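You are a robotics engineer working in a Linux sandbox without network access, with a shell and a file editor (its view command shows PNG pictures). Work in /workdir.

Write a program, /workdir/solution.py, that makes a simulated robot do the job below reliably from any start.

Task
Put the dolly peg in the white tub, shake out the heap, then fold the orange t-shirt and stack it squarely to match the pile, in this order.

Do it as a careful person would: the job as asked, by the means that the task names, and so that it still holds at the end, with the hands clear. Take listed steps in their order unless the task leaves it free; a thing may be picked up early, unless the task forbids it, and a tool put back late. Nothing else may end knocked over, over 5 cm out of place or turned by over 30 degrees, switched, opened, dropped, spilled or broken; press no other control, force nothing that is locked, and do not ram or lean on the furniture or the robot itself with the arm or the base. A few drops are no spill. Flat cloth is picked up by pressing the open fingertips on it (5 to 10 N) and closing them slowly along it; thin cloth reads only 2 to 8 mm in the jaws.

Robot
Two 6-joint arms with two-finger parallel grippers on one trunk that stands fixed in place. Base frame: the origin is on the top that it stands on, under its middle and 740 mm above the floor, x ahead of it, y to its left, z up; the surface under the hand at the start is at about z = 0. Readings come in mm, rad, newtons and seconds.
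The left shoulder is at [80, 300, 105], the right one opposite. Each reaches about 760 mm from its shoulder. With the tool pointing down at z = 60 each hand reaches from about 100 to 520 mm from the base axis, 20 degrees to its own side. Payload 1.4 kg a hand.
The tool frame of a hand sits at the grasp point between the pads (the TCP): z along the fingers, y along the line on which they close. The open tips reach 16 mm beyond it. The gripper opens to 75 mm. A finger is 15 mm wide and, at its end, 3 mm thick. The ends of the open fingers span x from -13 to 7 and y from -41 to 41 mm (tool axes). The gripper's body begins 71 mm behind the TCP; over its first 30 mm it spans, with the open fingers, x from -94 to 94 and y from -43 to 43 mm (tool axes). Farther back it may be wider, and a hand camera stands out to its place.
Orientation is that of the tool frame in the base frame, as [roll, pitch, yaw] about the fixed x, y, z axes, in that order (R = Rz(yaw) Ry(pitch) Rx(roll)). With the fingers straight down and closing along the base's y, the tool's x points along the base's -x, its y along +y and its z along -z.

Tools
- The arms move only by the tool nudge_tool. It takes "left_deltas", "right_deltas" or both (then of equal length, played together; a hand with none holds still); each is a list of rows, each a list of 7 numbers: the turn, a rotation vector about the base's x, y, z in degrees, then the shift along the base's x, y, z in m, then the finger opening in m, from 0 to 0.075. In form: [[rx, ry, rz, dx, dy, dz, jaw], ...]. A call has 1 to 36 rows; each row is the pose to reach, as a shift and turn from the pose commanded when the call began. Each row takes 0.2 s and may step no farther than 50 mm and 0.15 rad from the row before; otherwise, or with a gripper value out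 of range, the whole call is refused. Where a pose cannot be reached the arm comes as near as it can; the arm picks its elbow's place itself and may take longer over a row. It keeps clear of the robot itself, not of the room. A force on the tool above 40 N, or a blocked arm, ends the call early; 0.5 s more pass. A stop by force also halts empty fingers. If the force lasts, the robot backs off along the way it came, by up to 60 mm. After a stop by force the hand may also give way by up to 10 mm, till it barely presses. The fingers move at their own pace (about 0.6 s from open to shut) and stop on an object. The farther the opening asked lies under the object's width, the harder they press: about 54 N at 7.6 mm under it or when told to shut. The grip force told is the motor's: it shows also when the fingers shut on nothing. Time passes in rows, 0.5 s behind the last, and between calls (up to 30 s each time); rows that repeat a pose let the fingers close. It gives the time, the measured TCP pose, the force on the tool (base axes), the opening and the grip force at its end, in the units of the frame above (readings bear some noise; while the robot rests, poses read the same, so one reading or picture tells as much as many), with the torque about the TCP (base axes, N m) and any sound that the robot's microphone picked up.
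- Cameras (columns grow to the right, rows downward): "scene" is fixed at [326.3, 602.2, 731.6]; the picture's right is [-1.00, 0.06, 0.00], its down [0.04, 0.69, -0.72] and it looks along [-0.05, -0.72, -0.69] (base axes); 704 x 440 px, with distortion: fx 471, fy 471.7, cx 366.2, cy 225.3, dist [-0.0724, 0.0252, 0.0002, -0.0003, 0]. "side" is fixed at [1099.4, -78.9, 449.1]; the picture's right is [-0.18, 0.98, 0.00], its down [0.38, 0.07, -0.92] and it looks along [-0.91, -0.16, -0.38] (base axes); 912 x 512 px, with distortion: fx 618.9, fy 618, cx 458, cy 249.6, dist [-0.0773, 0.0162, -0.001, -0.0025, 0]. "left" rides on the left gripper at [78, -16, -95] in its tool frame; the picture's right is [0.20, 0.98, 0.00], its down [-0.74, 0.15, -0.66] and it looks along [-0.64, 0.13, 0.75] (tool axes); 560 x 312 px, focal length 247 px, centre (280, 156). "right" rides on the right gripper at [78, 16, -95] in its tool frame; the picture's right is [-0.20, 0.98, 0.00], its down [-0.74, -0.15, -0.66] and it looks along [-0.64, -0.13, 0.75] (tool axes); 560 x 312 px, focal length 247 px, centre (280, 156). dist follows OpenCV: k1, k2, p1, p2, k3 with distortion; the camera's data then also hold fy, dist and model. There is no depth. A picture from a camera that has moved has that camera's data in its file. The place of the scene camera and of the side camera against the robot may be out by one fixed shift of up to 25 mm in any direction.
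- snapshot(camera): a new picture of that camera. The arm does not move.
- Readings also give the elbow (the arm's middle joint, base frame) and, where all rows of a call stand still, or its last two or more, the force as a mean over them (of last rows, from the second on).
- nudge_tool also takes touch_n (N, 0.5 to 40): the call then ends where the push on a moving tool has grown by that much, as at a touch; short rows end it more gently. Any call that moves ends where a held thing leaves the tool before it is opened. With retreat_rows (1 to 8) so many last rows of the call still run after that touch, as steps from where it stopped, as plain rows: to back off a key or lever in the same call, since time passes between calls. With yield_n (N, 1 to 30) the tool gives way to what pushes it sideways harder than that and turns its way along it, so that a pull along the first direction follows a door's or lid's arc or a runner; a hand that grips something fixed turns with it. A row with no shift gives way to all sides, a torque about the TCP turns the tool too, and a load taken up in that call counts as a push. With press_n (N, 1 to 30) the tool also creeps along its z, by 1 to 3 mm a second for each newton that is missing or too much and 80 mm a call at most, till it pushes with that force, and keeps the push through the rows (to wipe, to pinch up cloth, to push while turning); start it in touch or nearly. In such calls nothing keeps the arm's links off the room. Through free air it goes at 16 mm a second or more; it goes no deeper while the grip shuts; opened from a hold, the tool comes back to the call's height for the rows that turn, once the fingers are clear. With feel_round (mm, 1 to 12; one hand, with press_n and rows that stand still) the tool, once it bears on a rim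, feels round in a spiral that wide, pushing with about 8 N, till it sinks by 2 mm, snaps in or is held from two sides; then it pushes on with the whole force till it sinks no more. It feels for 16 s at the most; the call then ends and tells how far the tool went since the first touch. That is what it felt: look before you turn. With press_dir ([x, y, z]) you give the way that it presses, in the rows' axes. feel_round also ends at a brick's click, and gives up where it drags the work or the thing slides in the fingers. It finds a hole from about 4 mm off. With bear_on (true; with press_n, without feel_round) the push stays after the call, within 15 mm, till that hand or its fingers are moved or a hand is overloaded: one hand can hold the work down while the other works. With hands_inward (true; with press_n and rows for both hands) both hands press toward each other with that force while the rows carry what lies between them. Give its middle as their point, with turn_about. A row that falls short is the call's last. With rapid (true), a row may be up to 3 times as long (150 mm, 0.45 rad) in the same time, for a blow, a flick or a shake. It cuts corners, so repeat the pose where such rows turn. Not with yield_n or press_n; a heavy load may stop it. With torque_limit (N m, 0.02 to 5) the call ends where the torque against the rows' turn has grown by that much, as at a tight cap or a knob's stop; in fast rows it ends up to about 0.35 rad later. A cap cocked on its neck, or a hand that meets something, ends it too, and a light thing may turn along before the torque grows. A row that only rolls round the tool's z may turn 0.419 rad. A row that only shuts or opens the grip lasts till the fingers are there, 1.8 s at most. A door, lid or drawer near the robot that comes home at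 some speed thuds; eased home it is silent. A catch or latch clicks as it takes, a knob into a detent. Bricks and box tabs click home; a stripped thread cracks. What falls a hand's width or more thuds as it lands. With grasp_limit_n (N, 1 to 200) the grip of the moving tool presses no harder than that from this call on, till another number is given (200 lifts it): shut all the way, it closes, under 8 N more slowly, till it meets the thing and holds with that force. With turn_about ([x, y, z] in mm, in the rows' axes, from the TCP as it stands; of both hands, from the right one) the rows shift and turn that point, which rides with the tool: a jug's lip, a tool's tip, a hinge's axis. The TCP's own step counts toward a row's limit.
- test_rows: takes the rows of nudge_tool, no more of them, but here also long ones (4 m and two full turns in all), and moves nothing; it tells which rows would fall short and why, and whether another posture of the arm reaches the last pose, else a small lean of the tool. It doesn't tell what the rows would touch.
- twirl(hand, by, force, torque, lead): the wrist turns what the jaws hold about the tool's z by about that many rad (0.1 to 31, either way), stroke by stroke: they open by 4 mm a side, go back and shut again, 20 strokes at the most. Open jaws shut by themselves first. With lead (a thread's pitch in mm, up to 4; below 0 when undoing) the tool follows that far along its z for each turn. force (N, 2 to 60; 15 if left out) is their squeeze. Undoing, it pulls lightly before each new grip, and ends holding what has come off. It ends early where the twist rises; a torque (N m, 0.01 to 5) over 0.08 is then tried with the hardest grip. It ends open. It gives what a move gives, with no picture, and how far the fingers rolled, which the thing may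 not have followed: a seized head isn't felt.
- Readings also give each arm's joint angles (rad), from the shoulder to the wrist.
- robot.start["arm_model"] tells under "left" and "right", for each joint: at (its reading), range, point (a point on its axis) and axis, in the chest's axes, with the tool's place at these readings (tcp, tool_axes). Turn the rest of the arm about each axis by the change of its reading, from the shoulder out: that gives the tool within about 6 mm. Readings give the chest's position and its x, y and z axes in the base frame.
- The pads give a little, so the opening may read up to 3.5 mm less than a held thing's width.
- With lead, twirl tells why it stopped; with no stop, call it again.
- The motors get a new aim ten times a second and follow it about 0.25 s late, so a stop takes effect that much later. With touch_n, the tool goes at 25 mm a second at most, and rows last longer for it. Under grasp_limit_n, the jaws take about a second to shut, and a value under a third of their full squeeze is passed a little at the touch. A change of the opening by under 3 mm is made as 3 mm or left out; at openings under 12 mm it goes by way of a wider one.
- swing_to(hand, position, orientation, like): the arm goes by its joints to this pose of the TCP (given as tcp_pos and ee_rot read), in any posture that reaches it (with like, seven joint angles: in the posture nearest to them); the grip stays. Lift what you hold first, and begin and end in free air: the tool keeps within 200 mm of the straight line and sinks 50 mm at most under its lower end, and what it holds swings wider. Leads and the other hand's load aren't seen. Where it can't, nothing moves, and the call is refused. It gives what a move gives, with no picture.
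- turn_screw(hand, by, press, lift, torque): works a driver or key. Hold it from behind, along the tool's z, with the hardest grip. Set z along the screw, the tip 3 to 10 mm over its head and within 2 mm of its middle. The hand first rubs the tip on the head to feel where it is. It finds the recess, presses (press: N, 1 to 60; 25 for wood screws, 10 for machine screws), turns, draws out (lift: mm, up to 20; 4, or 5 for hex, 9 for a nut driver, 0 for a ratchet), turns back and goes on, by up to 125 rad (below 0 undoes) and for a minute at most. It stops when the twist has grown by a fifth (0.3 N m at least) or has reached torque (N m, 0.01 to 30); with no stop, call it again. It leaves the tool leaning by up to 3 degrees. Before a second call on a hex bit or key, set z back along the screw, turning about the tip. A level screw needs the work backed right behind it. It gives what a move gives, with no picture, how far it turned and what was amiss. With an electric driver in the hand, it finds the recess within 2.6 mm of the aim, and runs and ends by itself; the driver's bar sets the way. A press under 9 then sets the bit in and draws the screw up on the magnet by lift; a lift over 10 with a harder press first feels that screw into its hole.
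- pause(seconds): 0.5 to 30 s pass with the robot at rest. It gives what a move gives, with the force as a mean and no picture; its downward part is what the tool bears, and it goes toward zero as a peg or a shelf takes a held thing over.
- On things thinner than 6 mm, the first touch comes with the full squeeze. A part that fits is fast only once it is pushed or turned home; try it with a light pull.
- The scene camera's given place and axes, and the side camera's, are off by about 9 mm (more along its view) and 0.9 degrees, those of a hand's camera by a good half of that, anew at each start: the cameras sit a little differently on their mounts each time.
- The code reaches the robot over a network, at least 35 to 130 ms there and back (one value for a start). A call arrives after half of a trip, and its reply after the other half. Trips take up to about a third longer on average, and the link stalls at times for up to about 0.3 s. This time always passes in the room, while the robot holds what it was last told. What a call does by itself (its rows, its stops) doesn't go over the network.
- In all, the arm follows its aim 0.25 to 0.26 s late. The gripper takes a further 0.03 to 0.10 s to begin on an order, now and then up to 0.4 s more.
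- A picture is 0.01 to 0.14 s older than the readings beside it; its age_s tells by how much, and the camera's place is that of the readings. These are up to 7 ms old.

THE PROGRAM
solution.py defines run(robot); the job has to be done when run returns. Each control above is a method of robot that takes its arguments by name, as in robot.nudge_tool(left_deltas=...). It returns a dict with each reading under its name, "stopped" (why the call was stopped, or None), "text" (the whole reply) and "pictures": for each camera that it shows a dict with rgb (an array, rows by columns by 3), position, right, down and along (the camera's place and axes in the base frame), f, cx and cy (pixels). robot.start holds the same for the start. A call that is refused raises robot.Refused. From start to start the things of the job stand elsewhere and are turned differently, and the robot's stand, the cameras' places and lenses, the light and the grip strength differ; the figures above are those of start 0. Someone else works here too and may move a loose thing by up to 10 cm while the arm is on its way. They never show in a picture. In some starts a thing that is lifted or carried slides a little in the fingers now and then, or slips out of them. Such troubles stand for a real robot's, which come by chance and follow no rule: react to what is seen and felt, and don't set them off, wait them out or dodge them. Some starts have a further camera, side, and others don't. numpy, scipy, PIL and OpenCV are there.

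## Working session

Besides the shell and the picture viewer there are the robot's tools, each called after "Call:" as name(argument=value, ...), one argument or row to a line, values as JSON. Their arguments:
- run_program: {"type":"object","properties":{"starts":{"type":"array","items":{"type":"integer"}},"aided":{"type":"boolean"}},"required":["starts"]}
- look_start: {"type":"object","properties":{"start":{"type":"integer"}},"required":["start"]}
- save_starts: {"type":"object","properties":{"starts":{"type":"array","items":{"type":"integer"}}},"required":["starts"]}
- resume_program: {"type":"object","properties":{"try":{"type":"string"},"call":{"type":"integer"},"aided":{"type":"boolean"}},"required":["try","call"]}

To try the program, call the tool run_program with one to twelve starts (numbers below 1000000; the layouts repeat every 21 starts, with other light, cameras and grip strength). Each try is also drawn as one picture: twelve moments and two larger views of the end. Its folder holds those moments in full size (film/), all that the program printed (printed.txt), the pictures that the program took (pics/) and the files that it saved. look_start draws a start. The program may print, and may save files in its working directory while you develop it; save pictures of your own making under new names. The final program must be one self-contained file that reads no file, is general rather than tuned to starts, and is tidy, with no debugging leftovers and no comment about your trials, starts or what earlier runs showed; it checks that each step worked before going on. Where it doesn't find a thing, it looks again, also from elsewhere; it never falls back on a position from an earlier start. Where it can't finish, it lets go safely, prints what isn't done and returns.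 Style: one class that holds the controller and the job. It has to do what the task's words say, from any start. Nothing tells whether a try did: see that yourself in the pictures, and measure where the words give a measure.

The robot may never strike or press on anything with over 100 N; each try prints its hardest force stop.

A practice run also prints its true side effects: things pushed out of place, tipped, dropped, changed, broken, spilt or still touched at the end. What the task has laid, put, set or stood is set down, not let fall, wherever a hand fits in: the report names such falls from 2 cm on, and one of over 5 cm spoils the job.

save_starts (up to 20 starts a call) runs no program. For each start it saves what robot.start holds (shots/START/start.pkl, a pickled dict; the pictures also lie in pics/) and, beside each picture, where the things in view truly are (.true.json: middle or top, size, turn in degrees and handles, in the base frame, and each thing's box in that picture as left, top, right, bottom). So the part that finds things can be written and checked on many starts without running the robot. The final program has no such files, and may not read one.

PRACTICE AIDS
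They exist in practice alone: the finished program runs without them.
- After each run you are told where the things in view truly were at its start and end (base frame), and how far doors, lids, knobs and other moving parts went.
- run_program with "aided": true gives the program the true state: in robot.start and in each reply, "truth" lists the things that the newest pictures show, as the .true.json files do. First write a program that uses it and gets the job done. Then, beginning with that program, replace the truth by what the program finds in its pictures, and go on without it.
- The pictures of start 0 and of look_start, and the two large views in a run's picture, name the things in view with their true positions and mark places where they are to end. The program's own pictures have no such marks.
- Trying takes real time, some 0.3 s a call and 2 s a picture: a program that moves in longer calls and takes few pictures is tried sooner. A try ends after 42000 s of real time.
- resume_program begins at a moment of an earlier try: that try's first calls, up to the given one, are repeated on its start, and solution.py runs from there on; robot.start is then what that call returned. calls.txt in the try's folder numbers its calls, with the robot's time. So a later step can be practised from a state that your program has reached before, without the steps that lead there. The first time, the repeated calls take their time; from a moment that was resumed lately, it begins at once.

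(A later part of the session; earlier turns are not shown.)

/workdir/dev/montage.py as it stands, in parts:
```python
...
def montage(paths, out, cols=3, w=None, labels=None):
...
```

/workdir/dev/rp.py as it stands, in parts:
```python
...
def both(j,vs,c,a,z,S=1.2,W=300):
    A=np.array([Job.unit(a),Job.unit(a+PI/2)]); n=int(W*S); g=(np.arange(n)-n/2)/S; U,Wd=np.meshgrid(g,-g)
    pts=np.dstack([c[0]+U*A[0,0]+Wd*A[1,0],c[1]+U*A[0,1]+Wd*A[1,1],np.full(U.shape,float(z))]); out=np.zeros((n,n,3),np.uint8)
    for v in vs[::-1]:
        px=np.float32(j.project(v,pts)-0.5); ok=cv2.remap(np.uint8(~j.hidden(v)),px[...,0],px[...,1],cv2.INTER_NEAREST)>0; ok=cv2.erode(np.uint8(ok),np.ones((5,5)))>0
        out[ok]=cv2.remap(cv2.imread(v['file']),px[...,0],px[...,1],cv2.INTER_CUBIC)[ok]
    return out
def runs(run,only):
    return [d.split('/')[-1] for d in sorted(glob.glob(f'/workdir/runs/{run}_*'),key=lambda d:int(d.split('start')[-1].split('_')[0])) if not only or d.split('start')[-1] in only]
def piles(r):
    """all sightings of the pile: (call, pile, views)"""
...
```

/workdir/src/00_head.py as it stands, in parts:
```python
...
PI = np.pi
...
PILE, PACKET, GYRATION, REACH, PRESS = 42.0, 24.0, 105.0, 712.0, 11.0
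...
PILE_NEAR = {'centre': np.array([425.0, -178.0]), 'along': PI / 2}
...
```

View /workdir/view/a.png

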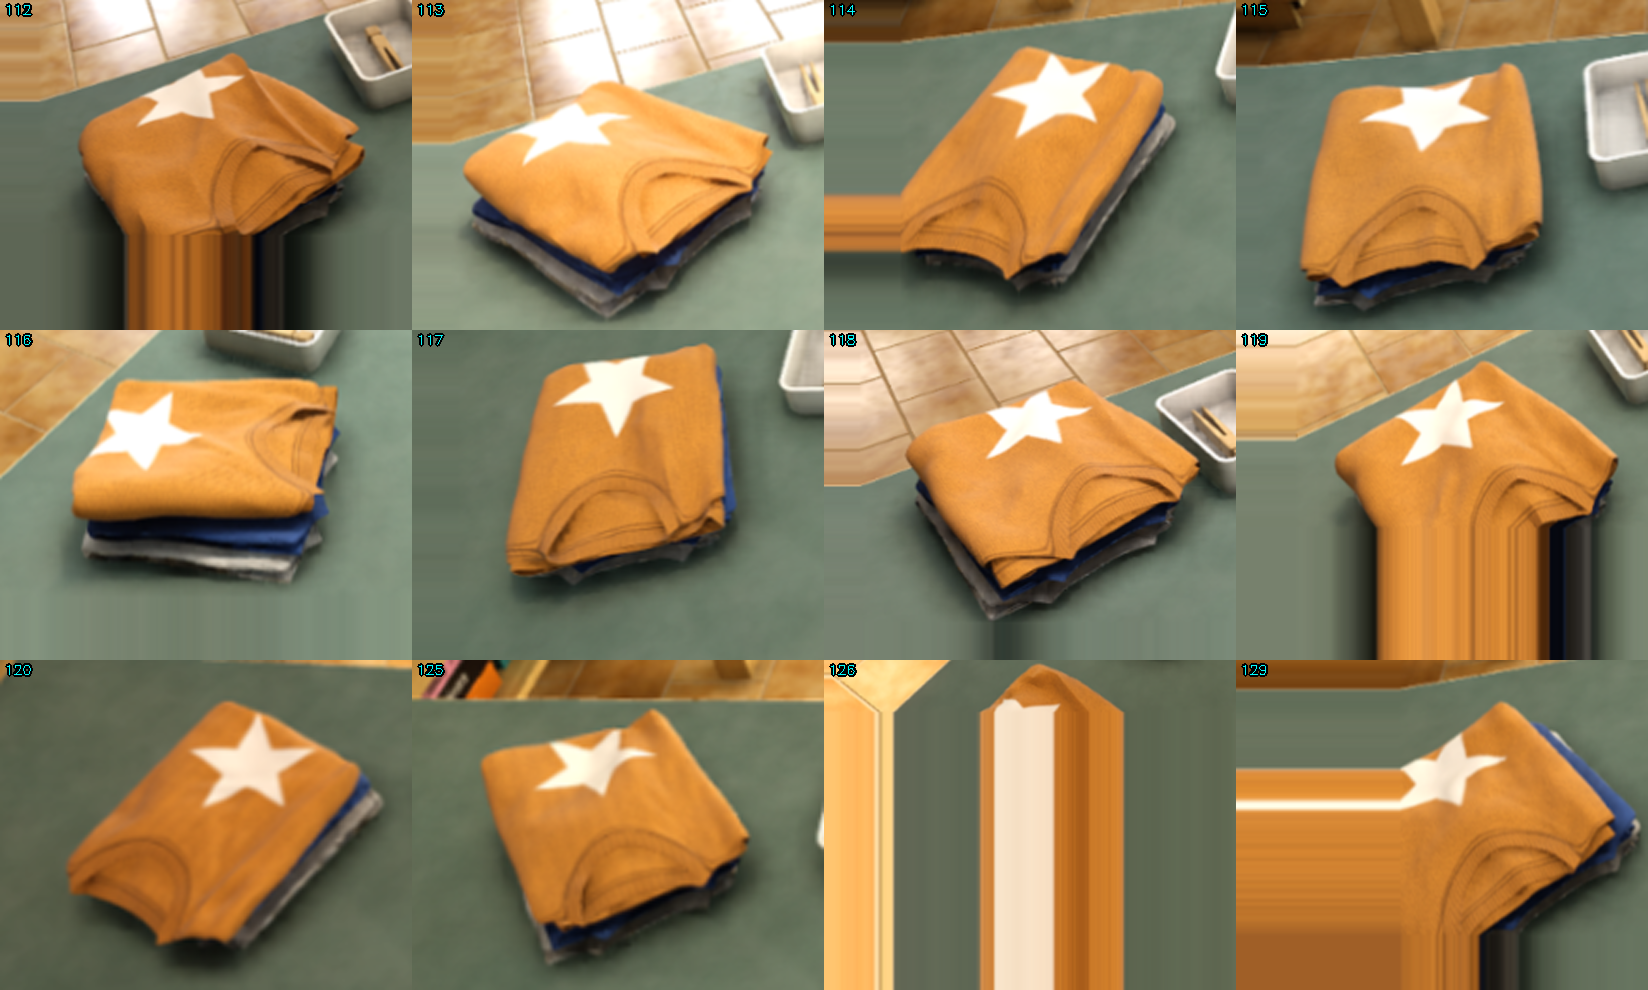

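```bash
cd /workdir; cat runs/060_start129/printed.txt | cut -c1-600; sed -n 340,440p runs/060_start129/calls.txt | cut -c1-220
```

```text
340 501.8 s nudge_tool
341 502.9 s nudge_tool
342 504.3 s nudge_tool
343 507.2 s nudge_tool
344 509.6 s nudge_tool
345 509.7 s snapshot
346 511.5 s nudge_tool
347 511.6 s snapshot
348 515.2 s nudge_tool
349 517.2 s nudge_tool
350 519.5 s nudge_tool
351 520.9 s nudge_tool
352 522.1 s nudge_tool
353 523.3 s nudge_tool
354 524.4 s nudge_tool
355 525.7 s nudge_tool
356 527.1 s nudge_tool
357 528.4 s nudge_tool
358 529.5 s nudge_tool
359 530.8 s nudge_tool
360 531.5 s nudge_tool
361 535.0 s nudge_tool
362 535.1 s snapshot
363 536.9 s nudge_tool
364 537.0 s snapshot
365 540.6 s nudge_tool
366 542.6 s nudge_tool
367 545.4 s nudge_tool
368 546.9 s nudge_tool
369 548.1 s nudge_tool
370 549.3 s nudge_tool
371 550.4 s nudge_tool
372 551.9 s nudge_tool
373 553.1 s nudge_tool
374 553.9 s swing_to
375 554.7 s nudge_tool
376 558.3 s nudge_tool
377 558.4 s snapshot
378 560.2 s nudge_tool
379 560.3 s snapshot
380 564.0 s nudge_tool
381 566.0 s nudge_tool
382 568.7 s nudge_tool
383 570.2 s nudge_tool
384 571.5 s nudge_tool
385 572.6 s nudge_tool
386 573.9 s nudge_tool
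387 575.3 s nudge_tool
388 576.5 s nudge_tool
389 577.3 s swing_to
390 578.1 s nudge_tool
391 581.9 s nudge_tool
392 582.0 s snapshot
393 583.8 s nudge_tool
394 583.9 s snapshot
395 587.6 s nudge_tool
396 589.6 s nudge_tool
397 592.3 s nudge_tool
398 593.8 s nudge_tool
399 595.1 s nudge_tool
400 596.2 s nudge_tool
401 597.5 s nudge_tool
402 598.6 s nudge_tool
403 599.7 s nudge_tool
404 600.8 s nudge_tool
405 601.9 s nudge_tool
406 603.1 s nudge_tool
407 603.9 s nudge_tool
408 607.5 s nudge_tool
409 607.6 s snapshot
410 609.4 s nudge_tool
411 609.5 s snapshot
412 613.2 s nudge_tool
413 615.2 s nudge_tool
414 618.1 s nudge_tool
415 619.6 s nudge_tool
416 620.9 s nudge_tool
417 622.0 s nudge_tool
418 623.2 s nudge_tool
419 624.7 s nudge_tool
420 626.2 s nudge_tool
421 627.3 s nudge_tool
422 628.6 s nudge_tool
423 629.4 s nudge_tool
424 633.1 s nudge_tool
425 633.2 s snapshot
426 635.0 s nudge_tool
427 635.1 s snapshot
428 637.6 s nudge_tool
429 637.7 s snapshot
430 639.6 s nudge_tool
431 640.4 s nudge_tool
432 641.9 s nudge_tool
433 645.7 s nudge_tool
434 650.4 s nudge_tool
435 651.9 s nudge_tool
436 653.1 s nudge_tool
437 654.4 s nudge_tool
438 656.8 s nudge_tool
439 656.9 s snapshot
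440 658.7 s nudge_tool
```

View /workdir/runs/060_start129/film.png

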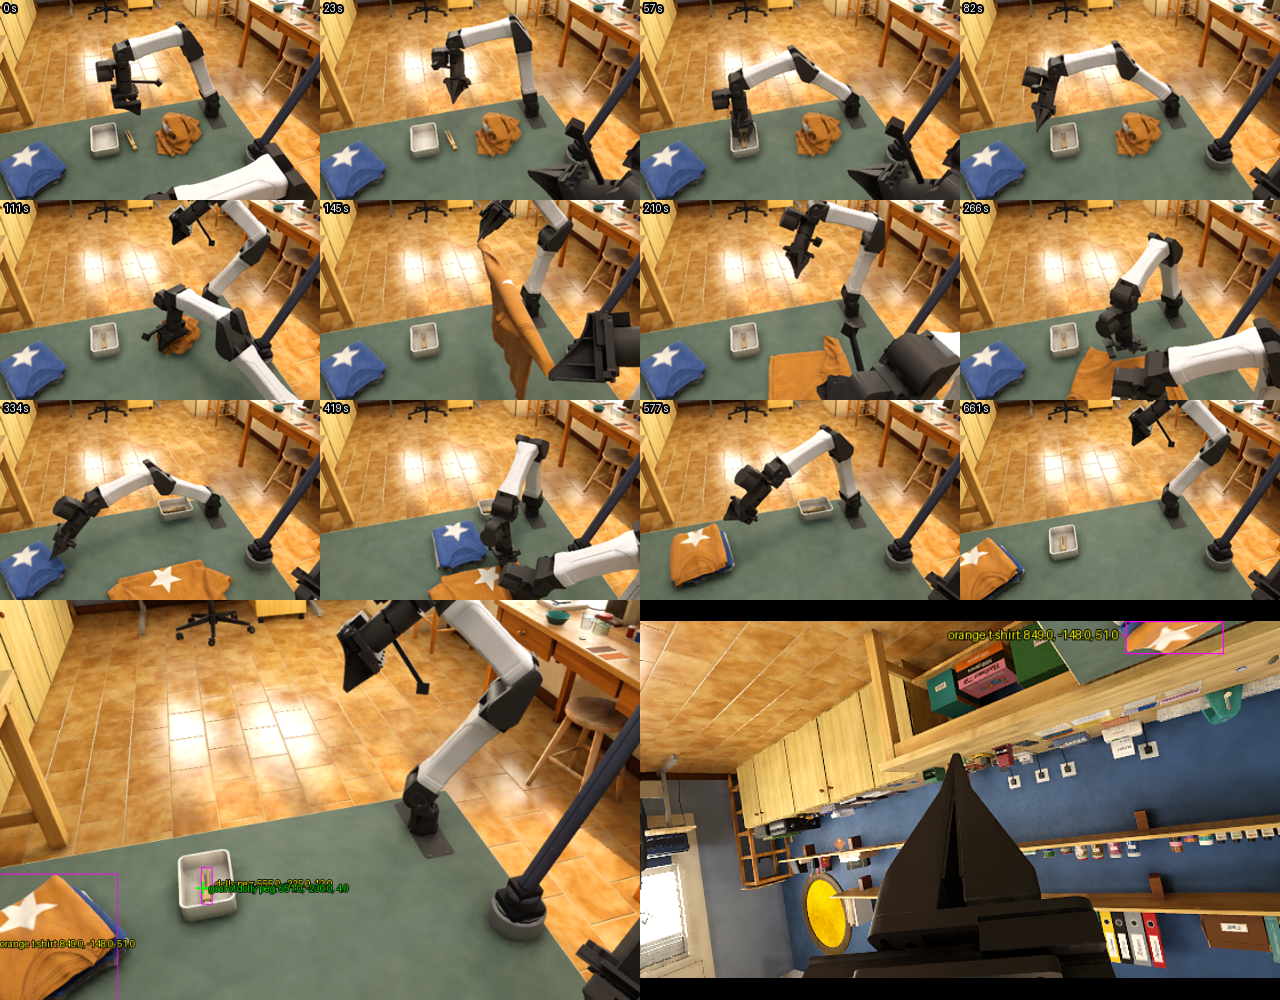

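```bash
cd /workdir; cat dev/rp.py; cat dev/pk2.py; cat src/00_head*; cat src/20_motion*
```

```text
"""replay of the vision of a plain run from its pics/ folder"""
import sys,json; sys.path.insert(0,'/workdir/dev')
from sv import *
def shots(run):
    """list of (call, view) for the hand cameras"""
    d=f'/workdir/runs/{run}'; fs=[f for f in sorted(glob.glob(d+'/pics/*.png'),key=lambda f:int(f.split('/')[-1].split('_')[0])) if not f.split('/')[-1].startswith('000') and f.endswith(('left.png','right.png'))]
    calls=[int(l.split()[0]) for l in open(d+'/calls.txt') if 'snapshot' in l]; assert len(calls)==len(fs),(len(calls),len(fs))
    return list(zip(calls,fs))
def load(j,f,shut=True):
    h=f.split('_')[-1][:-4]; c=json.load(open(f[:-4]+'.json')); A=np.array([c['right'],c['down'],c['along']]).T
    sh,turn=Job.mount(h,np.zeros(12)); axes=Rotation.from_matrix(A@turn.T).as_matrix(); q=Job.inverse(h,np.array(c['position'])-axes@sh,axes)[0]
    j.last[h]=q
    rgb=cv2.GaussianBlur(cv2.imread(f)[...,::-1].astype(np.float32),(0,0),0.7)*np.float32(j.balance[h])
    return {'hand':h,'rgb':rgb,'reading':q,'shut':shut,'file':f,'arms':[j.balls(k,j.last[k]+j.error[k][:6]) if k==h else j.balls(k,np.array(PARK)) for k in HANDS]}
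def job(run):
    f=f'/workdir/runs/{run}/cal.pkl'; j=Job.__new__(Job)
    if os.path.exists(f): j.__dict__.update(P(f)); return j
    j.error={h:np.zeros(12) for h in HANDS}; j.table=np.append(TABLE,0.); j.fingers={}; j.balance={h:np.ones(3) for h in HANDS}; j.blocks={}; j.homes={}; j.last={}
    j.command={h:np.zeros(6) for h in HANDS}; j.lead={h:np.zeros(6) for h in HANDS}; j.goal={}; j.bulge=0; j.depth=0; j.drawn=None
    j.fit_calibration([load(j,f) for c,f in shots(run)[:14]]); pickle.dump(j.__dict__,open(f,'wb')); return j
def groups(run):
    """runs of consecutive pictures: 'S' surveys (6), 'D' look-downs (right only), others"""
    return ' '.join(f"{c}{f.split('_')[-1][0]}" for c,f in shots(run))
def top(j,v,c,a,z,S=1.2,W=300):
    A=np.array([Job.unit(a),Job.unit(a+PI/2)]); n=int(W*S); g=(np.arange(n)-n/2)/S; U,Wd=np.meshgrid(g,-g)
    pts=np.dstack([c[0]+U*A[0,0]+Wd*A[1,0],c[1]+U*A[0,1]+Wd*A[1,1],np.full(U.shape,float(z))]); px=np.float32(j.project(v,pts)-0.5)
    return cv2.remap(cv2.imread(v['file']),px[...,0],px[...,1],cv2.INTER_CUBIC)
def both(j,vs,c,a,z,S=1.2,W=300):
    A=np.array([Job.unit(a),Job.unit(a+PI/2)]); n=int(W*S); g=(np.arange(n)-n/2)/S; U,Wd=np.meshgrid(g,-g)
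    pts=np.dstack([c[0]+U*A[0,0]+Wd*A[1,0],c[1]+U*A[0,1]+Wd*A[1,1],np.full(U.shape,float(z))]); out=np.zeros((n,n,3),np.uint8)
    for v in vs[::-1]:
        px=np.float32(j.project(v,pts)-0.5); ok=cv2.remap(np.uint8(~j.hidden(v)),px[...,0],px[...,1],cv2.INTER_NEAREST)>0; ok=cv2.erode(np.uint8(ok),np.ones((5,5)))>0
        out[ok]=cv2.remap(cv2.imread(v['file']),px[...,0],px[...,1],cv2.INTER_CUBIC)[ok]
    return out
def runs(run,only):
    return [d.split('/')[-1] for d in sorted(glob.glob(f'/workdir/runs/{run}_*'),key=lambda d:int(d.split('start')[-1].split('_')[0])) if not only or d.split('start')[-1] in only]
def piles(r):
    """all sightings of the pile: (call, pile, views)"""
    j=job(r); S=shots(r); out=[]; collar=None; cache=f'/workdir/runs/{r}/piles.pkl'
    if os.path.exists(cache): return j,[(c,p,[load(j,f) for f in fs]) for c,p,fs in P(cache)]
    for i in range(14,len(S)-1):
        (c0,f0),(c1,f1)=S[i],S[i+1]
        if not(f0.endswith('right.png') and f1.endswith('right.png') and c1-c0==2) or (out and out[-1][0]==c0): continue
        vs=[load(j,f0),load(j,f1)]; p=j.find_pile(vs,collar)
        if p: collar=p['along']; out.append((c1,p,vs))
    pickle.dump([(c,p,[v['file'] for v in vs]) for c,p,vs in out],open(cache,'wb'))
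    return j,out
if __name__=='__main__':
    for r in runs(sys.argv[1],sys.argv[2:]):
        j,out=piles(r); print(r,' '.join(f"[{c}]{I(p['centre'])}{np.degrees(p['along'])-90:.0f}{'*' if p['height']>PILE else ''}" for c,p,v in out))
"""pk2.py RUN [starts]: each packet from above, with the bare pile as last seen (cyan), and its extents"""
import sys; sys.path.insert(0,'/workdir/dev')
from rp import *
S=float(os.environ.get('S',1.3)); ims=[];labs=[]
for r in runs(sys.argv[1],sys.argv[2:]):
    j,out=piles(r); bare=None
    for c,p,vs in out:
        if p['height']==PILE: bare=p; continue
        if bare is None or np.linalg.norm(bare['centre']-PILE_NEAR['centre'])>40 or np.linalg.norm(p['centre']-bare['centre'])>70: continue
        vs=vs+[load(j,f) for k,f in shots(r) if c<k<=c+4 and int(r[:3])>=60]
        im=both(j,vs,bare['centre'],bare['along']-PI/2,62,S); n=im.shape[0]; f=lambda p:(int(n/2+p[0]*S),int(n/2-p[1]*S)); cv2.rectangle(im,f((-94.5,114.5)),f((94.5,-114.5)),(255,255,0),1)
        o=j.outlines(j.chart(vs,['orange'],PILE+PACKET+4),1500)[0]; o=(o-bare['centre'])@np.array([Job.unit(bare['along']-PI/2),Job.unit(bare['along'])]).T
        print(r,c,'min',I(o.min(0)),'max',I(o.max(0)),'size',I(np.ptp(o,axis=0)),'pile',I([bare['width'],bare['length']]))
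        ims.append(im); labs.append(r.split('start')[1]+f':{c}'); bare=None
montage(ims,'/workdir/view/a.png',min(len(ims),int(os.environ.get('C',4))),None,labs)
"""Peg into the tub, then shake out, fold and stack the t-shirt. Units are mm and rad."""
import re

import cv2
import numpy as np
from scipy.ndimage import map_coordinates
from scipy.optimize import least_squares
from scipy.spatial.transform import Rotation

PI = np.pi
UP = np.array([0.0, 0.0, 1.0])
HANDS = ('left', 'right')
SIDE = {'left': 1, 'right': -1}

# Arm geometry.
BASE_X, BASE_Y, SHOULDER_R, SHOULDER_Z = 60.0, 300.0, 20.0, 105.0
UPPER_ARM, FOREARM, BEND, WRIST, HAND, HAND_OFFSET = 264.0, 252.3, 0.2402, 74.4, 165.9, 44.0
LOW = np.array([-2.583, -1.535, 0.035, -1.535, 0.035, -2.059])
HIGH = np.array([3.019, 2.059, 3.054, 1.535, 3.106, 2.059])
FRICTION = np.radians([0.35, 0.85, 1.0, 1.5, 0.95, 0.8])
STIFFNESS = np.array([80, 80, 80, 10, 10, 10]) * 1000.0
TIP, CLEAR = 16.0, 40.0
BODY = np.array([[94, y, z] for y in (-30, 30) for z in (-107, -83)]
                + [[x, y, -71] for x in (-94, 20) for y in (-43, 43)]
                + [[-94, y, -240] for y in (-35, 35)], float)
# Balls (x, y, z, radius) that fill the gripper, the wrist, the forearm and the upper arm, each in its own axes.
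BALLS = [np.array(part, float) for part in (
    [[-4, 0, -7, 18], [-30, 0, -48, 24], [-44, 32, -84, 18], [-44, -36, -84, 18], [-88, 0, -82, 24],
     [-44, 0, -132, 28], [117, -24, -110, 19], [60, -14, -126, 10], [15, -10, -145, 10]],
    [[0, 0, 0, 30], [-45, 0, 0, 28], [-87, 0, -5, 32], [0, 0, -72, 40]],
    [[0, 0, -67, 34], [0, 0, -130, 37], [0, 0, -185, 38], [10, 0, -250, 58]],
    [[0, 0, 170, 45], [0, 0, 90, 45], [0, 0, 0, 55]])]
RADII = np.concatenate(BALLS)[:, 3]
# The same with the room that the hand and the wrist need from their own upper arm.
PADDED = RADII[:13] + np.where(np.arange(13) == 6, 2, 32)
MAST = np.array([[-5.0, 0, 35, 60], [-20, 0, 130, 45], [BASE_X, BASE_Y, 40, 55], [BASE_X, -BASE_Y, 40, 55]])

# Hand cameras.
FOCAL, CENTRE = 247.0, np.array([280.0, 156.0])
APEX = np.array([6.0, 0.0, TIP])
MAT = np.array([112.0, 131.0, 113.0])

# Postures from which a hand's camera overlooks the table; both arms share those for calibration.
SURVEY = [{'left': [-0.39, -0.36, 1.64, 1.32, 0.69, 1.92], 'right': [0.08, -0.07, 1.52, 1.4, 0.57, 1.9]},
          {'left': [-0.16, -0.04, 1.35, 1.37, 1.04, 1.36], 'right': [-0.13, -0.2, 1.51, 1.38, 1.03, 1.35]},
          {'left': [0.41, -0.04, 1.67, 1.36, 0.98, 1.23], 'right': [0.41, 0.37, 1.25, 0.95, 1.08, 1.4]}]
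LOOKOUTS = [(x, y) for x in (500, 700, 300) for y in (-260, -60)]
PARK = [-0.4, -0.5, 1.4, 1.45, 1.57, 0.0]
CALIBRATION = [[0.29, 0.10, 1.45, 1.40, 1.71, -0.67], [0.89, -0.49, 2.14, 1.16, 2.60, -1.70],
               [0.51, 0.55, 0.90, 1.24, 2.34, -1.84], [0.27, -0.15, 1.72, 1.32, 1.22, 0.49],
               [-0.17, -0.26, 1.86, 1.39, 1.25, 1.66], [-0.41, -0.31, 2.01, 1.28, 0.51, 1.82]]

# The table top: roughly its right, left and near edges, and the grid of its map.
TABLE = np.array([-415.0, 398.0, -55.0])
CELL, ORIGIN, GRID = 2.0, np.array([0.0, -420.0]), (420, 500)
# The line (y) along which the shirt is laid out, and the places toward which either hand draws a heap apart.
MIDDLE = 45.0
DRAW_TO = {'left': np.array([480.0, 160.0]), 'right': np.array([390.0, -130.0])}
# The time (s) after which the shirt is not taken up for flattening any more.
PATIENCE = 2600.0
# The folded shirt: how far below the middle of its star it is halved, and the width of its top panel.
BELOW_STAR, PANEL = 47.0, 180.0
# The force (N) with which the fingertips are pressed on cloth, beyond the joints' friction.
PINCH = 5.0
# The pile: its height, what the shirt adds, how its weight spreads, how far off it can be pressed, and with what force (N).
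PILE, PACKET, GYRATION, REACH, PRESS = 42.0, 24.0, 105.0, 712.0, 11.0
# How far the pile is drawn in one stroke.
STROKE = 110.0
# A push on the pile: its length, how far before the pile it begins, its tightest curve, and how the pile resists turning.
SHOVE, STANDOFF, CURVE, SHOVE_GYRATION = 100.0, 58.0, 200.0, 82.0
# The tub's height, and where it and the pile stand while the shirt is stacked.
TUB = 45.0
TUB_ASIDE = {'centre': np.array([225.0, -348.0]), 'along': 0.0}
PILE_NEAR = {'centre': np.array([425.0, -178.0]), 'along': PI / 2}


class Mishap(RuntimeError):
    """A step went wrong in a way that a new look and a new try may mend."""


class Job:
    """The controller of the two arms and the job that they do."""

    def __init__(self, robot):
        self.robot, self.state = robot, robot.start
        self.error = {h: np.zeros(12) for h in HANDS}
        self.table = np.append(TABLE, 0.0)
        self.command = {h: self.reading(h) for h in HANDS}
        self.goal = {h: self.reading(h) for h in HANDS}
        self.lead = {h: np.zeros(6) for h in HANDS}
        self.jaw = {h: 75.0 for h in HANDS}
        self.adrift = set()
        self.fingers, self.balance = {}, {h: np.ones(3) for h in HANDS}
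        self.blocks, self.homes = {}, {}
        self.depth, self.drawn, self.bulge = 0.0, None, 0

    # ---- Motion ----

    def reading(self, hand):
        return np.delete(np.array(self.state[hand + '_joint angles'], float), 2)

    def joints(self, hand):
        return self.reading(hand) + self.error[hand][:6]

    def place(self, hand):
        """Where the tool is."""
        return self.forward(hand, self.joints(hand))[0]

    def tips(self, hand):
        """Where the fingertips are."""
        point, axes = self.forward(hand, self.joints(hand))
        return point + TIP * axes[:, 2]

    def aim(self, hand):
        """The pose that the tool was last sent to."""
        return self.forward(hand, self.goal[hand])

    def width(self, hand):
        return self.state[hand + '_grip_width']

    def send(self, commands, jaws, **options):
        """Plays rows of joint commands and openings; goes on after a row that falls only a little short."""
        rows, rapid = {}, False
        for hand, q in commands.items():
            points, axes = self.forward(hand, np.vstack([self.command[hand], q]))
            turns = Rotation.from_matrix(axes @ axes[0].T)
            steps = np.linalg.norm(np.diff(points, axis=0), axis=1)
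            rapid |= bool(steps.max() > 49.5 or (turns[1:] * turns[:-1].inv()).magnitude().max() > 0.148)
            rows[hand + '_deltas'] = np.c_[turns[1:].as_rotvec(degrees=True), (points[1:] - points[0]) / 1000,
                                           np.asarray(jaws[hand]) / 1000].round(7).tolist()
        self.state = self.robot.nudge_tool(**rows, **options, rapid=rapid)
        text, count = self.state['text'], len(q)
        ended = re.search(r'(?:stopped in|as the arm can:) row (\d+)', text)
        played = min(int(ended[1]), count) if ended else count
        for hand, q in commands.items():
            self.command[hand], self.jaw[hand] = q[played - 1], jaws[hand][played - 1]
        if not ended and not self.state['stopped']:
            return
        self.adrift.update(commands)
        short = np.array(re.findall(r'short by ([\d.]+) mm and ([\d.]+) rad', text), float)
        if self.state['stopped'] or not len(short) or (short > [12, 0.15]).any():
            for hand in HANDS if self.state['stopped'] else commands:
                if self.state['stopped']:
                    self.command[hand] = self.reading(hand)
                self.goal[hand], self.lead[hand] = self.command[hand] + self.error[hand][:6], np.zeros(6)
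            raise Mishap('a move was cut short')
        if played < count:
            self.send({h: q[played:] for h, q in commands.items()}, {h: j[played:] for h, j in jaws.items()}, **options)

    def move(self, ways, jaws=None, step=30.0, hold=0, rows=1):
        """Leads the hands together through their postures, commanding ahead of the joints' friction."""
        paths = {h: [self.goal[h]] for h in ways}
        for leg in zip(*(np.reshape(way, (-1, 6)) for way in ways.values())):
            count = rows
            for hand, q in zip(ways, leg):
                points, axes = self.forward(hand, np.linspace(paths[hand][-1], q, 9))
                turn = Rotation.from_matrix(axes[1:] @ axes[:-1].transpose(0, 2, 1)).magnitude().max()
                shift = np.linalg.norm(np.diff(points, axis=0), axis=1).max()
                count = max(count, int(np.ceil(8 * shift / step)), int(np.ceil(8 * turn / min(0.1 + step / 400, 0.33))))
            for hand, q in zip(ways, leg):
                paths[hand] += list(np.linspace(paths[hand][-1], q, count + 1)[1:])
        commands, openings = {}, {}
        for hand, path in paths.items():
            jaw = (jaws or {}).get(hand, self.jaw[hand])
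            openings[hand] = [*np.linspace(self.jaw[hand], jaw, len(path))[1:], *[jaw] * hold]
            commands[hand] = []
            for q in path[1:] + path[-1:] * hold:
                self.lead[hand] = np.clip(self.lead[hand] + 3 * (q - self.goal[hand]), -FRICTION, FRICTION)
                self.goal[hand] = q
                commands[hand].append(self.joint_command(hand))
        for first in range(0, len(commands[hand]), 36):
            part = slice(first, first + 36)
            self.send({h: commands[h][part] for h in ways}, {h: openings[h][part] for h in ways})

    def joint_command(self, hand):
        q = self.goal[hand] - self.error[hand][:6] + self.lead[hand]
        return np.clip(q, LOW + [0, 0, BEND + 0.05, 0, 0, 0] + 0.01, HIGH - 0.01)

    def settle(self, hands, within=3.0):
        """Takes out what friction has left of the way to the goal."""
        hands = [h for h in hands if np.linalg.norm(self.place(h) - self.aim(h)[0]) > within]
        for hand in hands:
            miss, pull = self.goal[hand] - self.joints(hand), self.command[hand] - self.reading(hand)
            ahead = np.sign(miss) * np.clip(pull * np.sign(miss), FRICTION, 2 * FRICTION)
            self.lead[hand] = np.where(abs(miss) < 0.003, pull - miss, ahead)
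        if hands:
            self.send({h: [self.joint_command(h)] for h in hands}, {h: [self.jaw[h]] for h in hands})

    def shifted(self, shifts, postures=None):
        """Postures (the last goals, unless others are given) with the tools moved by shifts."""
        postures, points, axes, moved = postures or self.goal, {}, {}, {}
        for hand, shift in shifts.items():
            point, axes[hand] = self.forward(hand, postures[hand])
            points[hand] = point + shift
            moved[hand], margin = self.inverse(hand, points[hand], axes[hand])
            if margin < 0.05:
                del moved[hand]
        if len(moved) == len(shifts) and (self.crowding(moved) < 8 or max(s[2] for s in shifts.values()) < 0):
            return moved
        return self.postures(points, axes, near=postures)

    def touch_down(self, postures, depth):
        """Goes to postures and from there gently down by a depth."""
        ways = {}
        for hand, q in postures.items():
            point, axes = self.forward(hand, q)
            ways[hand] = [q, *self.inverse(hand, point - np.outer([0.4, 0.7, 1], depth * UP), axes)[0]]
        self.move(ways, step=22, hold=1)

    def load(self, hand, q, force):
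        """How far the joints' command must lie beyond a posture for the tool to push with a force."""
        point, axes = self.forward(hand, q + np.r_[np.zeros((1, 6)), 1e-3 * np.eye(6)])
        tips = point + TIP * axes[..., 2]
        return (tips[1:] - tips[0]) / 1e-3 @ force / STIFFNESS

    def set_jaws(self, jaws):
        self.send({h: [self.command[h]] for h in jaws}, {h: [jaw] for h, jaw in jaws.items()})

    def rise(self, hands, height=170.0):
        """Lifts hands straight up to a height."""
        low = {h: (height - self.aim(h)[0][2]) * UP for h in hands if self.aim(h)[0][2] < height - 5}
        if low:
            self.move(self.shifted(low), step=60)

    def withdraw(self):
        """Lifts both hands clear of the work."""
        for _ in range(3):
            try:
                self.rise(HANDS)
                break
            except Mishap:
                pass
        for hand in list(self.adrift):
            self.regain(hand)

    def route(self, postures):
        """Ways to postures that keep the arms apart: direct, else one after the other, else with one parked meanwhile."""
        def room(ways):
            paths = {h: np.linspace([self.goal[h], *way[:-1]], way, 14)[1:] for h, way in ways.items()}
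            return min(self.room(paths).min(), CLEAR / 2)

        routes = [[postures]] + [[{h: postures[h]}, postures] for h in postures]
        routes += [[{h: PARK}, {**postures, h: PARK}, postures] for h in postures]
        return max(({h: [leg.get(h, self.goal[h]) for leg in legs] for h in postures} for legs in routes), key=room)

    def travel(self, postures, jaws=None, hold=0):
        """Moves through free air, and takes the way up again where it is cut short."""
        for step in (90, 45, 30):
            try:
                return self.move(self.route(postures), jaws, step=step, hold=hold)
            except Mishap:
                self.withdraw()
        raise RuntimeError('an arm is stuck')

    def regain(self, hand):
        """Sets the command anew after a move that was cut short, since rows count from the command."""
        point, axes = self.forward(hand, self.command[hand])
        try:
            self.state = self.robot.swing_to(hand=hand, position=point.tolist(),
                                             orientation=Rotation.from_matrix(axes).as_euler('xyz').tolist())
            self.adrift.discard(hand)
        except self.robot.Refused:
            pass
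```

```bash
cd /workdir; cat > dev/ret.py <<'E'
"""ret.py RUN start: top-down views of the pile during its return"""
import sys; sys.path.insert(0,'/workdir/dev')
from rp import *
ims=[];labs=[]; S=float(os.environ.get('S',1.1)); N=int(os.environ.get('N',99))
for r in runs(sys.argv[1],sys.argv[2:]):
    j,out=piles(r); k=max(i for i,(c,p,v) in enumerate(out) if p['height']==PILE and np.linalg.norm(p['centre']-PILE_NEAR['centre'])<60)
    for c,p,vs in out[k:][-N:]:
        ims.append(both(j,vs,p['centre'],p['along']-PI/2,50,S,340)); labs.append(r.split('start')[1]+f":{c} {I(p['centre'])} {np.degrees(p['along'])-90:.0f}")
montage(ims,'/workdir/view/a.png',min(len(ims),int(os.environ.get('C',4))),None,labs)
E
python3 dev/ret.py 060 129; python3 dev/rp.py 060
```

```text
060_start112 [72](742,-187)17 [79](741,-186)17 [101](725,-192)21 [192](351,5)1* [207](740,-188)16 [217](629,-182)10 [227](515,-181)10 [237](426,-175)8 [266](426,-169)8* [270](427,-169)9* [275](426,-169)7* [293](503,-173)-14* [311](579,-185)-6* [328](655,-187)-1* [345](736,-177)18*
060_start113 [26](788,-220)29 [32](787,-218)29 [40](785,-210)29 [76](785,-212)28 [83](786,-212)29 [105](772,-214)28 [196](365,6)0* [211](456,12)1* [225](787,-220)29 [229](787,-212)28 [241](671,-192)19 [251](554,-182)18 [261](439,-180)17 [290](441,-181)16* [294](442,-180)18* [299](441,-180)17* [317](531,-175)-20* [336](614,-211)-28* [354](697,-235)0* [372](782,-212)33* [376](784,-211)32*
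060_start114 [72](783,-169)-17 [76](782,-169)-19 [83](780,-166)-19 [105](760,-169)-19 [262](781,-170)-19 [272](651,-188)-25 [282](528,-194)-22 [292](417,-175)-19 [321](410,-171)-20* [325](406,-172)-25* [330](408,-170)-21* [349](490,-181)11* [353](490,-179)12* [372](590,-162)10* [390](689,-158)-1* [407](780,-176)-22*
060_start115 [77](736,-200)8 [84](736,-199)9 [106](719,-205)12 [239](734,-201)8 [249](612,-179)27 [259](502,-176)10 [269](427,-176)7 [298](424,-174)7* [302](424,-174)6* [307](424,-173)7* [325](486,-174)-14* [343](555,-189)-9* [361](642,-194)-4* [379](731,-189)9*
060_start116 [26](774,-227)30 [30](239,-180)25* [34](772,-224)29 [38](770,-219)30 [51](236,-173)17* [62](238,-178)25* [66](238,-179)25* [70](773,-224)30 [74](771,-223)29 [79](772,-223)28 [101](751,-228)30 [299](344,-33)37* [314](770,-226)27 [324](655,-203)18 [334](536,-198)15 [344](425,-175)13 [373](422,-182)10* [377](425,-189)12* [382](422,-183)10* [400](425,-174)13 [405](425,-176)13 [423](513,-174)-14 [441](596,-206)-31 [458](682,-237)-2 [475](770,-221)27 [757](771,-221)25 [767](657,-200)16 [777](536,-194)13 [787](428,-181)12 [816](429,-187)16* [820](429,-187)16* [825](429,-187)15* [843](506,-189)-17* [847](507,-188)-18* [866](584,-224)-27* [884](670,-248)5* [900](718,-243)16* [916](767,-225)29*
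060_start117 [36](760,-174)13 [51](239,-173)18* [62](241,-180)25* [66](241,-180)25* [76](760,-171)12 [83](759,-170)13 [105](738,-177)17 [252](361,9)0* [267](759,-173)12 [277](645,-169)9 [287](531,-173)8 [297](423,-184)8 [347](419,-206)5* [351](422,-217)7* [356](419,-206)5* [377](421,-182)7 [382](421,-183)7 [400](509,-178)2 [418](595,-176)0 [435](672,-175)4 [452](753,-162)13 [798](753,-162)13 [808](636,-161)12 [818](521,-168)9 [828](425,-174)7 [857](434,-171)6* [861](426,-164)0* [866](433,-169)6* [884](513,-167)-7* [902](595,-174)-2* [919](673,-169)2* [937](756,-158)8*
060_start118 [26](735,-273)9 [30](731,-274)-16 [34](734,-277)8 [38](734,-271)8 [52](713,-277)-9* [63](733,-278)6 [67](730,-275)-16 [71](734,-277)9 [75](731,-276)7 [80](731,-276)7 [102](732,-275)2 [192](353,8)1* [207](730,-278)5 [217](618,-242)7 [227](516,-206)6 [237](428,-177)5 [266](424,-182)4* [270](421,-179)2* [275](425,-180)5* [293](490,-192)-27* [297](491,-190)-26* [315](558,-223)-30* [332](636,-257)-20* [350](723,-267)8* [354](725,-265)9*
060_start119 [73](776,-212)9 [77](769,-212)8 [84](773,-214)11 [106](739,-226)12 [198](335,-29)38* [213](770,-216)9 [223](664,-202)7 [233](553,-196)7 [243](447,-176)7 [253](420,-176)1 [282](422,-177)2* [286](420,-178)0* [291](420,-174)3* [309](504,-186)-14* [328](590,-203)-3* [346](687,-209)-3* [363](775,-203)10*
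060_start120 [71](773,-159)-15 [75](775,-160)-16 [82](771,-156)-17 [104](745,-158)-16 [243](366,1)-2* [258](775,-160)-18 [268](653,-175)-11 [278](545,-180)-11 [288](435,-180)-11 [302](433,-181)-13 [307](433,-181)-12 [325](500,-182)11 [344](589,-163)7 [362](677,-151)8 [380](772,-163)-23 [384](770,-162)-23 [791](773,-166)-24 [801](646,-180)-18 [811](526,-184)-18 [821](423,-176)-17 [850](423,-167)-16* [854](421,-171)-18* [859](424,-166)-15* [877](493,-164)15* [881](490,-167)11* [900](577,-147)11* [919](669,-136)0* [935](721,-137)0* [951](778,-147)-19*
060_start125 [26](795,-202)38 [30](792,-197)38 [34](795,-203)37 [38](793,-191)37 [63](793,-200)39 [67](795,-203)38 [71](800,-198)37 [78](796,-195)36 [100](798,-179)37 [268](793,-200)39 [283](807,-201)36 [293](683,-179)26 [303](562,-178)18 [313](447,-172)13 [342](445,-175)14* [346](444,-178)14* [351](445,-175)14* [369](518,-180)-21* [373](519,-178)-21* [392](599,-210)-21* [410](696,-228)7* [426](746,-219)20* [442](793,-200)39*
060_start126 [72](816,-175)0 [76](813,-173)-4 [83](814,-171)-3 [105](780,-182)-8 [195](351,-19)-48* [210](815,-174)-93 [220](703,-179)-90 [230](593,-180)-90 [240](487,-177)-90 [250](425,-180)-90 [300](424,-189)-94* [304](424,-192)-95* [309](425,-191)-94* [328](538,-191)-90* [346](625,-186)-90* [364](718,-180)-90* [382](816,-175)-91*
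060_start129 [36](825,-143)33 [72](830,-149)32 [76](829,-147)32 [83](827,-146)32 [105](818,-170)18 [218](351,-24)46* [233](827,-147)32 [243](720,-155)38 [253](600,-154)14 [263](484,-168)13 [273](426,-175)5 [302](436,-179)2* [306](432,-174)0* [311](436,-179)2* [329](518,-183)-11* [347](601,-197)-9* [364](677,-198)3* [379](701,-191)9* [394](718,-186)10* [411](790,-170)16* [427](849,-141)38*
```

View /workdir/view/a.png

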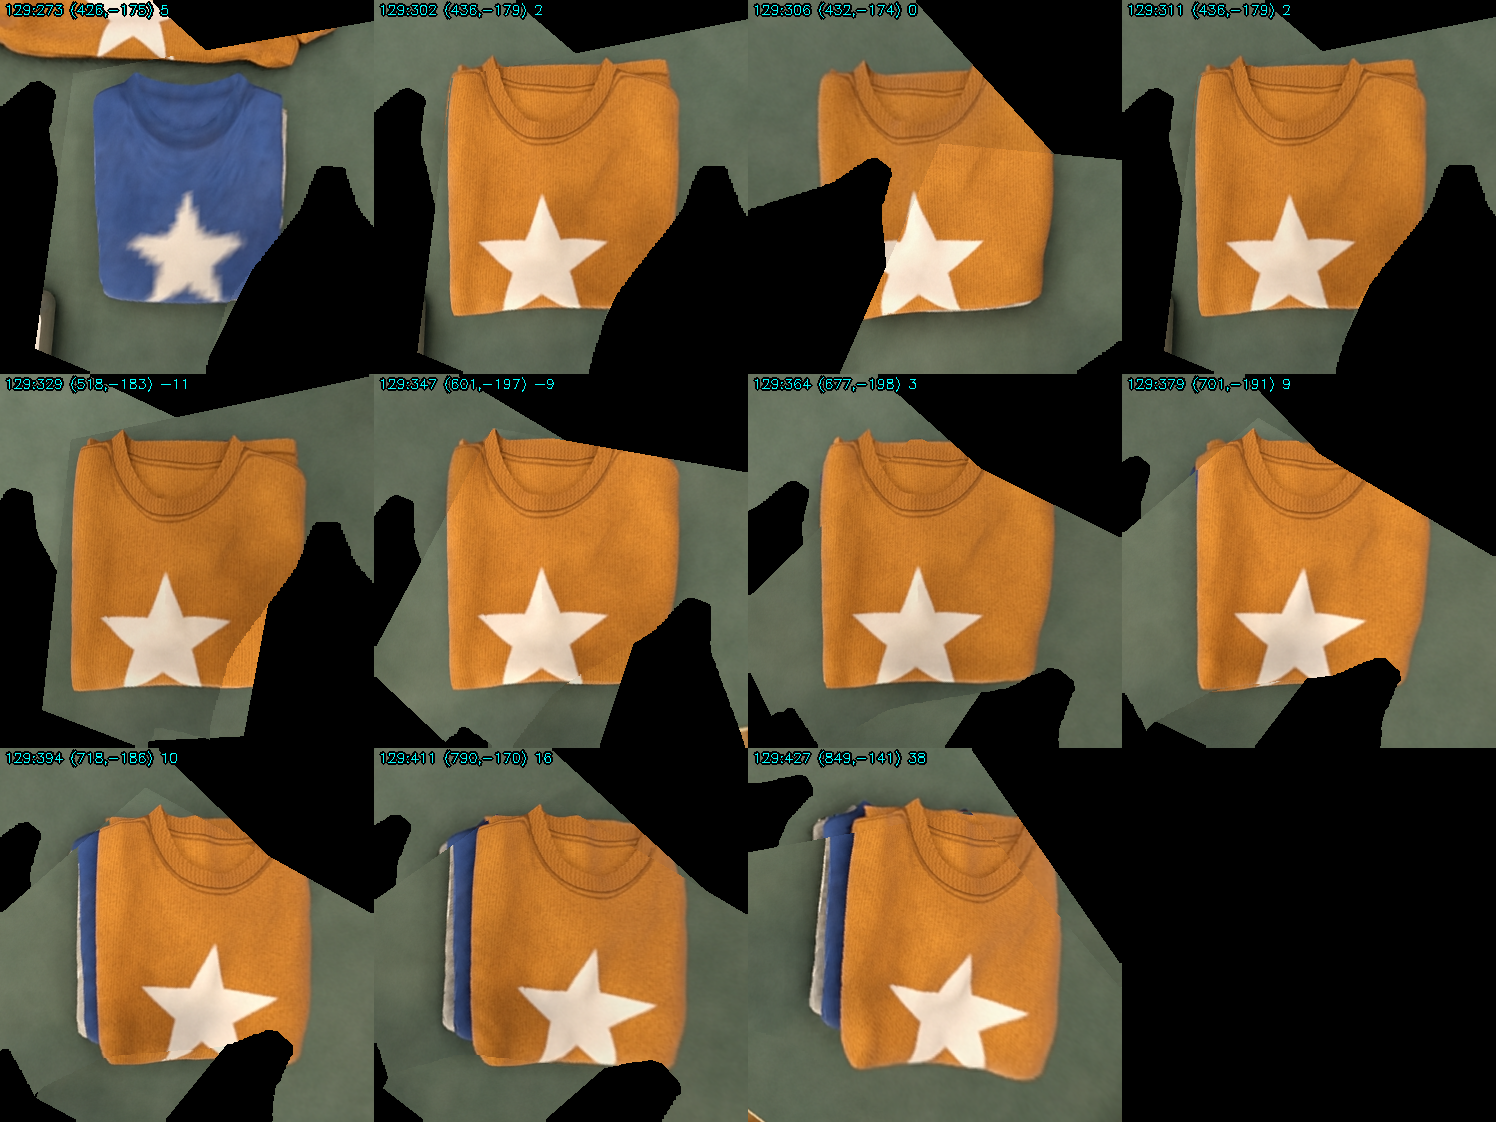

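```bash
cd /workdir; N=1 python3 dev/ret.py 060; ls dev; cat dev/full.py; cat dev/ed.py
```

```text
__pycache__
base.py
cal.pkl
cal.py
cal2.py
cal3.py
calx.py
col.py
coll.py
cov.py
design.py
design2.py
dr.py
dragv.py
dry.py
dyn.py
ed.py
ends.py
endv.py
exp.py
full.py
h.py
halv.py
kin.py
lab.py
last.sh
lay.py
lib.py
looks.py
meas.py
mock.py
montage.py
orth.py
ov.py
pk.py
pk2.py
plan.py
pv.py
rel.py
res.py
ret.py
rp.py
seq.py
seq2.py
sh.py
show.py
shp.py
shsim.py
shv.py
sides.py
span.py
stage.py
star.py
strokes.py
sv.py
times.py
top.py
touch.py
trk.py
var.py
x043.py
x044.py
x056.py
x058.py
xv.py
import sys,traceback; sys.path.insert(0,'/workdir/dev')
import base
from base import *
class D(Dev):
    def lay_on(s,o,p):
        s.log('LAY',I(p['centre']),round(np.degrees(p['along'])),I([p['length'],p['width']])); Job.lay_on(s,o,p); s.withdraw(); s.tell('laid')
    def on_pile(s,p):
        o=Job.on_pile(s,p)
        if len(o): s.log('PACKET',s.n,I(o.min(0)),I(o.max(0)),round(float(cv2.contourArea(cv2.convexHull(o))/np.ptp(o,axis=0).prod()),2))
        return o
    def misfit(s,p):
        m=Job.misfit(s,p); s.log('MISFIT',m); print('misfit %.0f'%m); return m
    def lies_halved(s,o):
        r=Job.lies_halved(s,o); b=s.box(o); s.log('HALVED',r,I([b['length'],b['width'],np.degrees(b['along']),cv2.contourArea(o)])); return r
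    def release(s,*a,**k):
        s.log('RELEASE',s.n,sys._getframe(1).f_code.co_name); s.snap('scene'); Job.release(s,*a,**k)
    def hang(s,*a):
        r=Job.hang(s,*a); s.log('HUNG',s.n,sys._getframe(1).f_code.co_name,round(r)); return r
    def carry(s,*a,**k):
        Job.carry(s,*a,**k)
        if sys._getframe(1).f_code.co_name=='lay_on': s.snap('scene'); s.log('SHOT',s.n,'lay_on')
    def survey(s):
        if time.time()-s.t0>s.P.get('cap',6000): s.homes={}; raise RuntimeError('dev time')
        v=Job.survey(s); s.log('LOOK',s.n,sys._getframe(2).f_code.co_name); s.snap('side'); s.shirt(); return v
    def measure(s,v,o):
        m=Job.measure(s,v,o); s.log('MEASURE',m and (I(m['star']),m['axes'][1],I(m['sides'])),cv2.contourArea(o)); return m
    def carry_tub(s,g):
        s.log('TUB',I(g['centre']))
        try: Job.carry_tub(s,g)
        finally: s.tell('tub')
    def fold(s):
        h=s.homes['pile']; s.log('HOME',I(h['centre']),round(np.degrees(h['along'])),I([h['length'],h['width']])); Job.fold(s)
    def stroke(s,move,g):
        p=s.blocks['pile']; s.log('STROKE',move.__name__,'pile',I(p['centre']),round(np.degrees(p['along'])),I([p['length'],p['width']]))
        def m(*a):
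            try: return move(*a)
            except Mishap as e: s.log('FAILED',e); print(s.n,e); raise
        try: return Job.stroke(s,m,g)
        finally: s.tell()
    def attempt(s,step):
        def f():
            try: step()
            except Exception: s.log(traceback.format_exc()); raise
        return Job.attempt(s,f)
def run(robot):
    j=D(robot); j.P=variant(); j.log('P',j.P)
    for k,v in j.P.items():
        if k.isupper(): setattr(base,k,v)
    j.run(); j.tell('end'); j.store()
def sub(f,a,b):
    f=f if f.startswith(('/','dev','sol')) else '/workdir/src/'+[g for g in sorted(__import__('os').listdir('/workdir/src')) if g.startswith(f)][0]
    s=open(f).read(); assert s.count(a)==1,(f,s.count(a),a); open(f,'w').write(s.replace(a,b))
def method(f,name,text):
    """replaces (or appends) a method"""
    import re,os
    f='/workdir/src/'+[g for g in sorted(os.listdir('/workdir/src')) if g.startswith(f)][0]
    s=open(f).read(); m=re.search(r'(    @staticmethod\n)?    def '+name+r'\(.*?(?=\n    (def |@|# -)|\Z)',s,re.S)
    text=text.strip('\n')+'\n' if text else ''
    s=s[:m.start()]+text+s[m.end()+(0 if text else 1):] if m else s+'\n'+text
    open(f,'w').write(s)
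```

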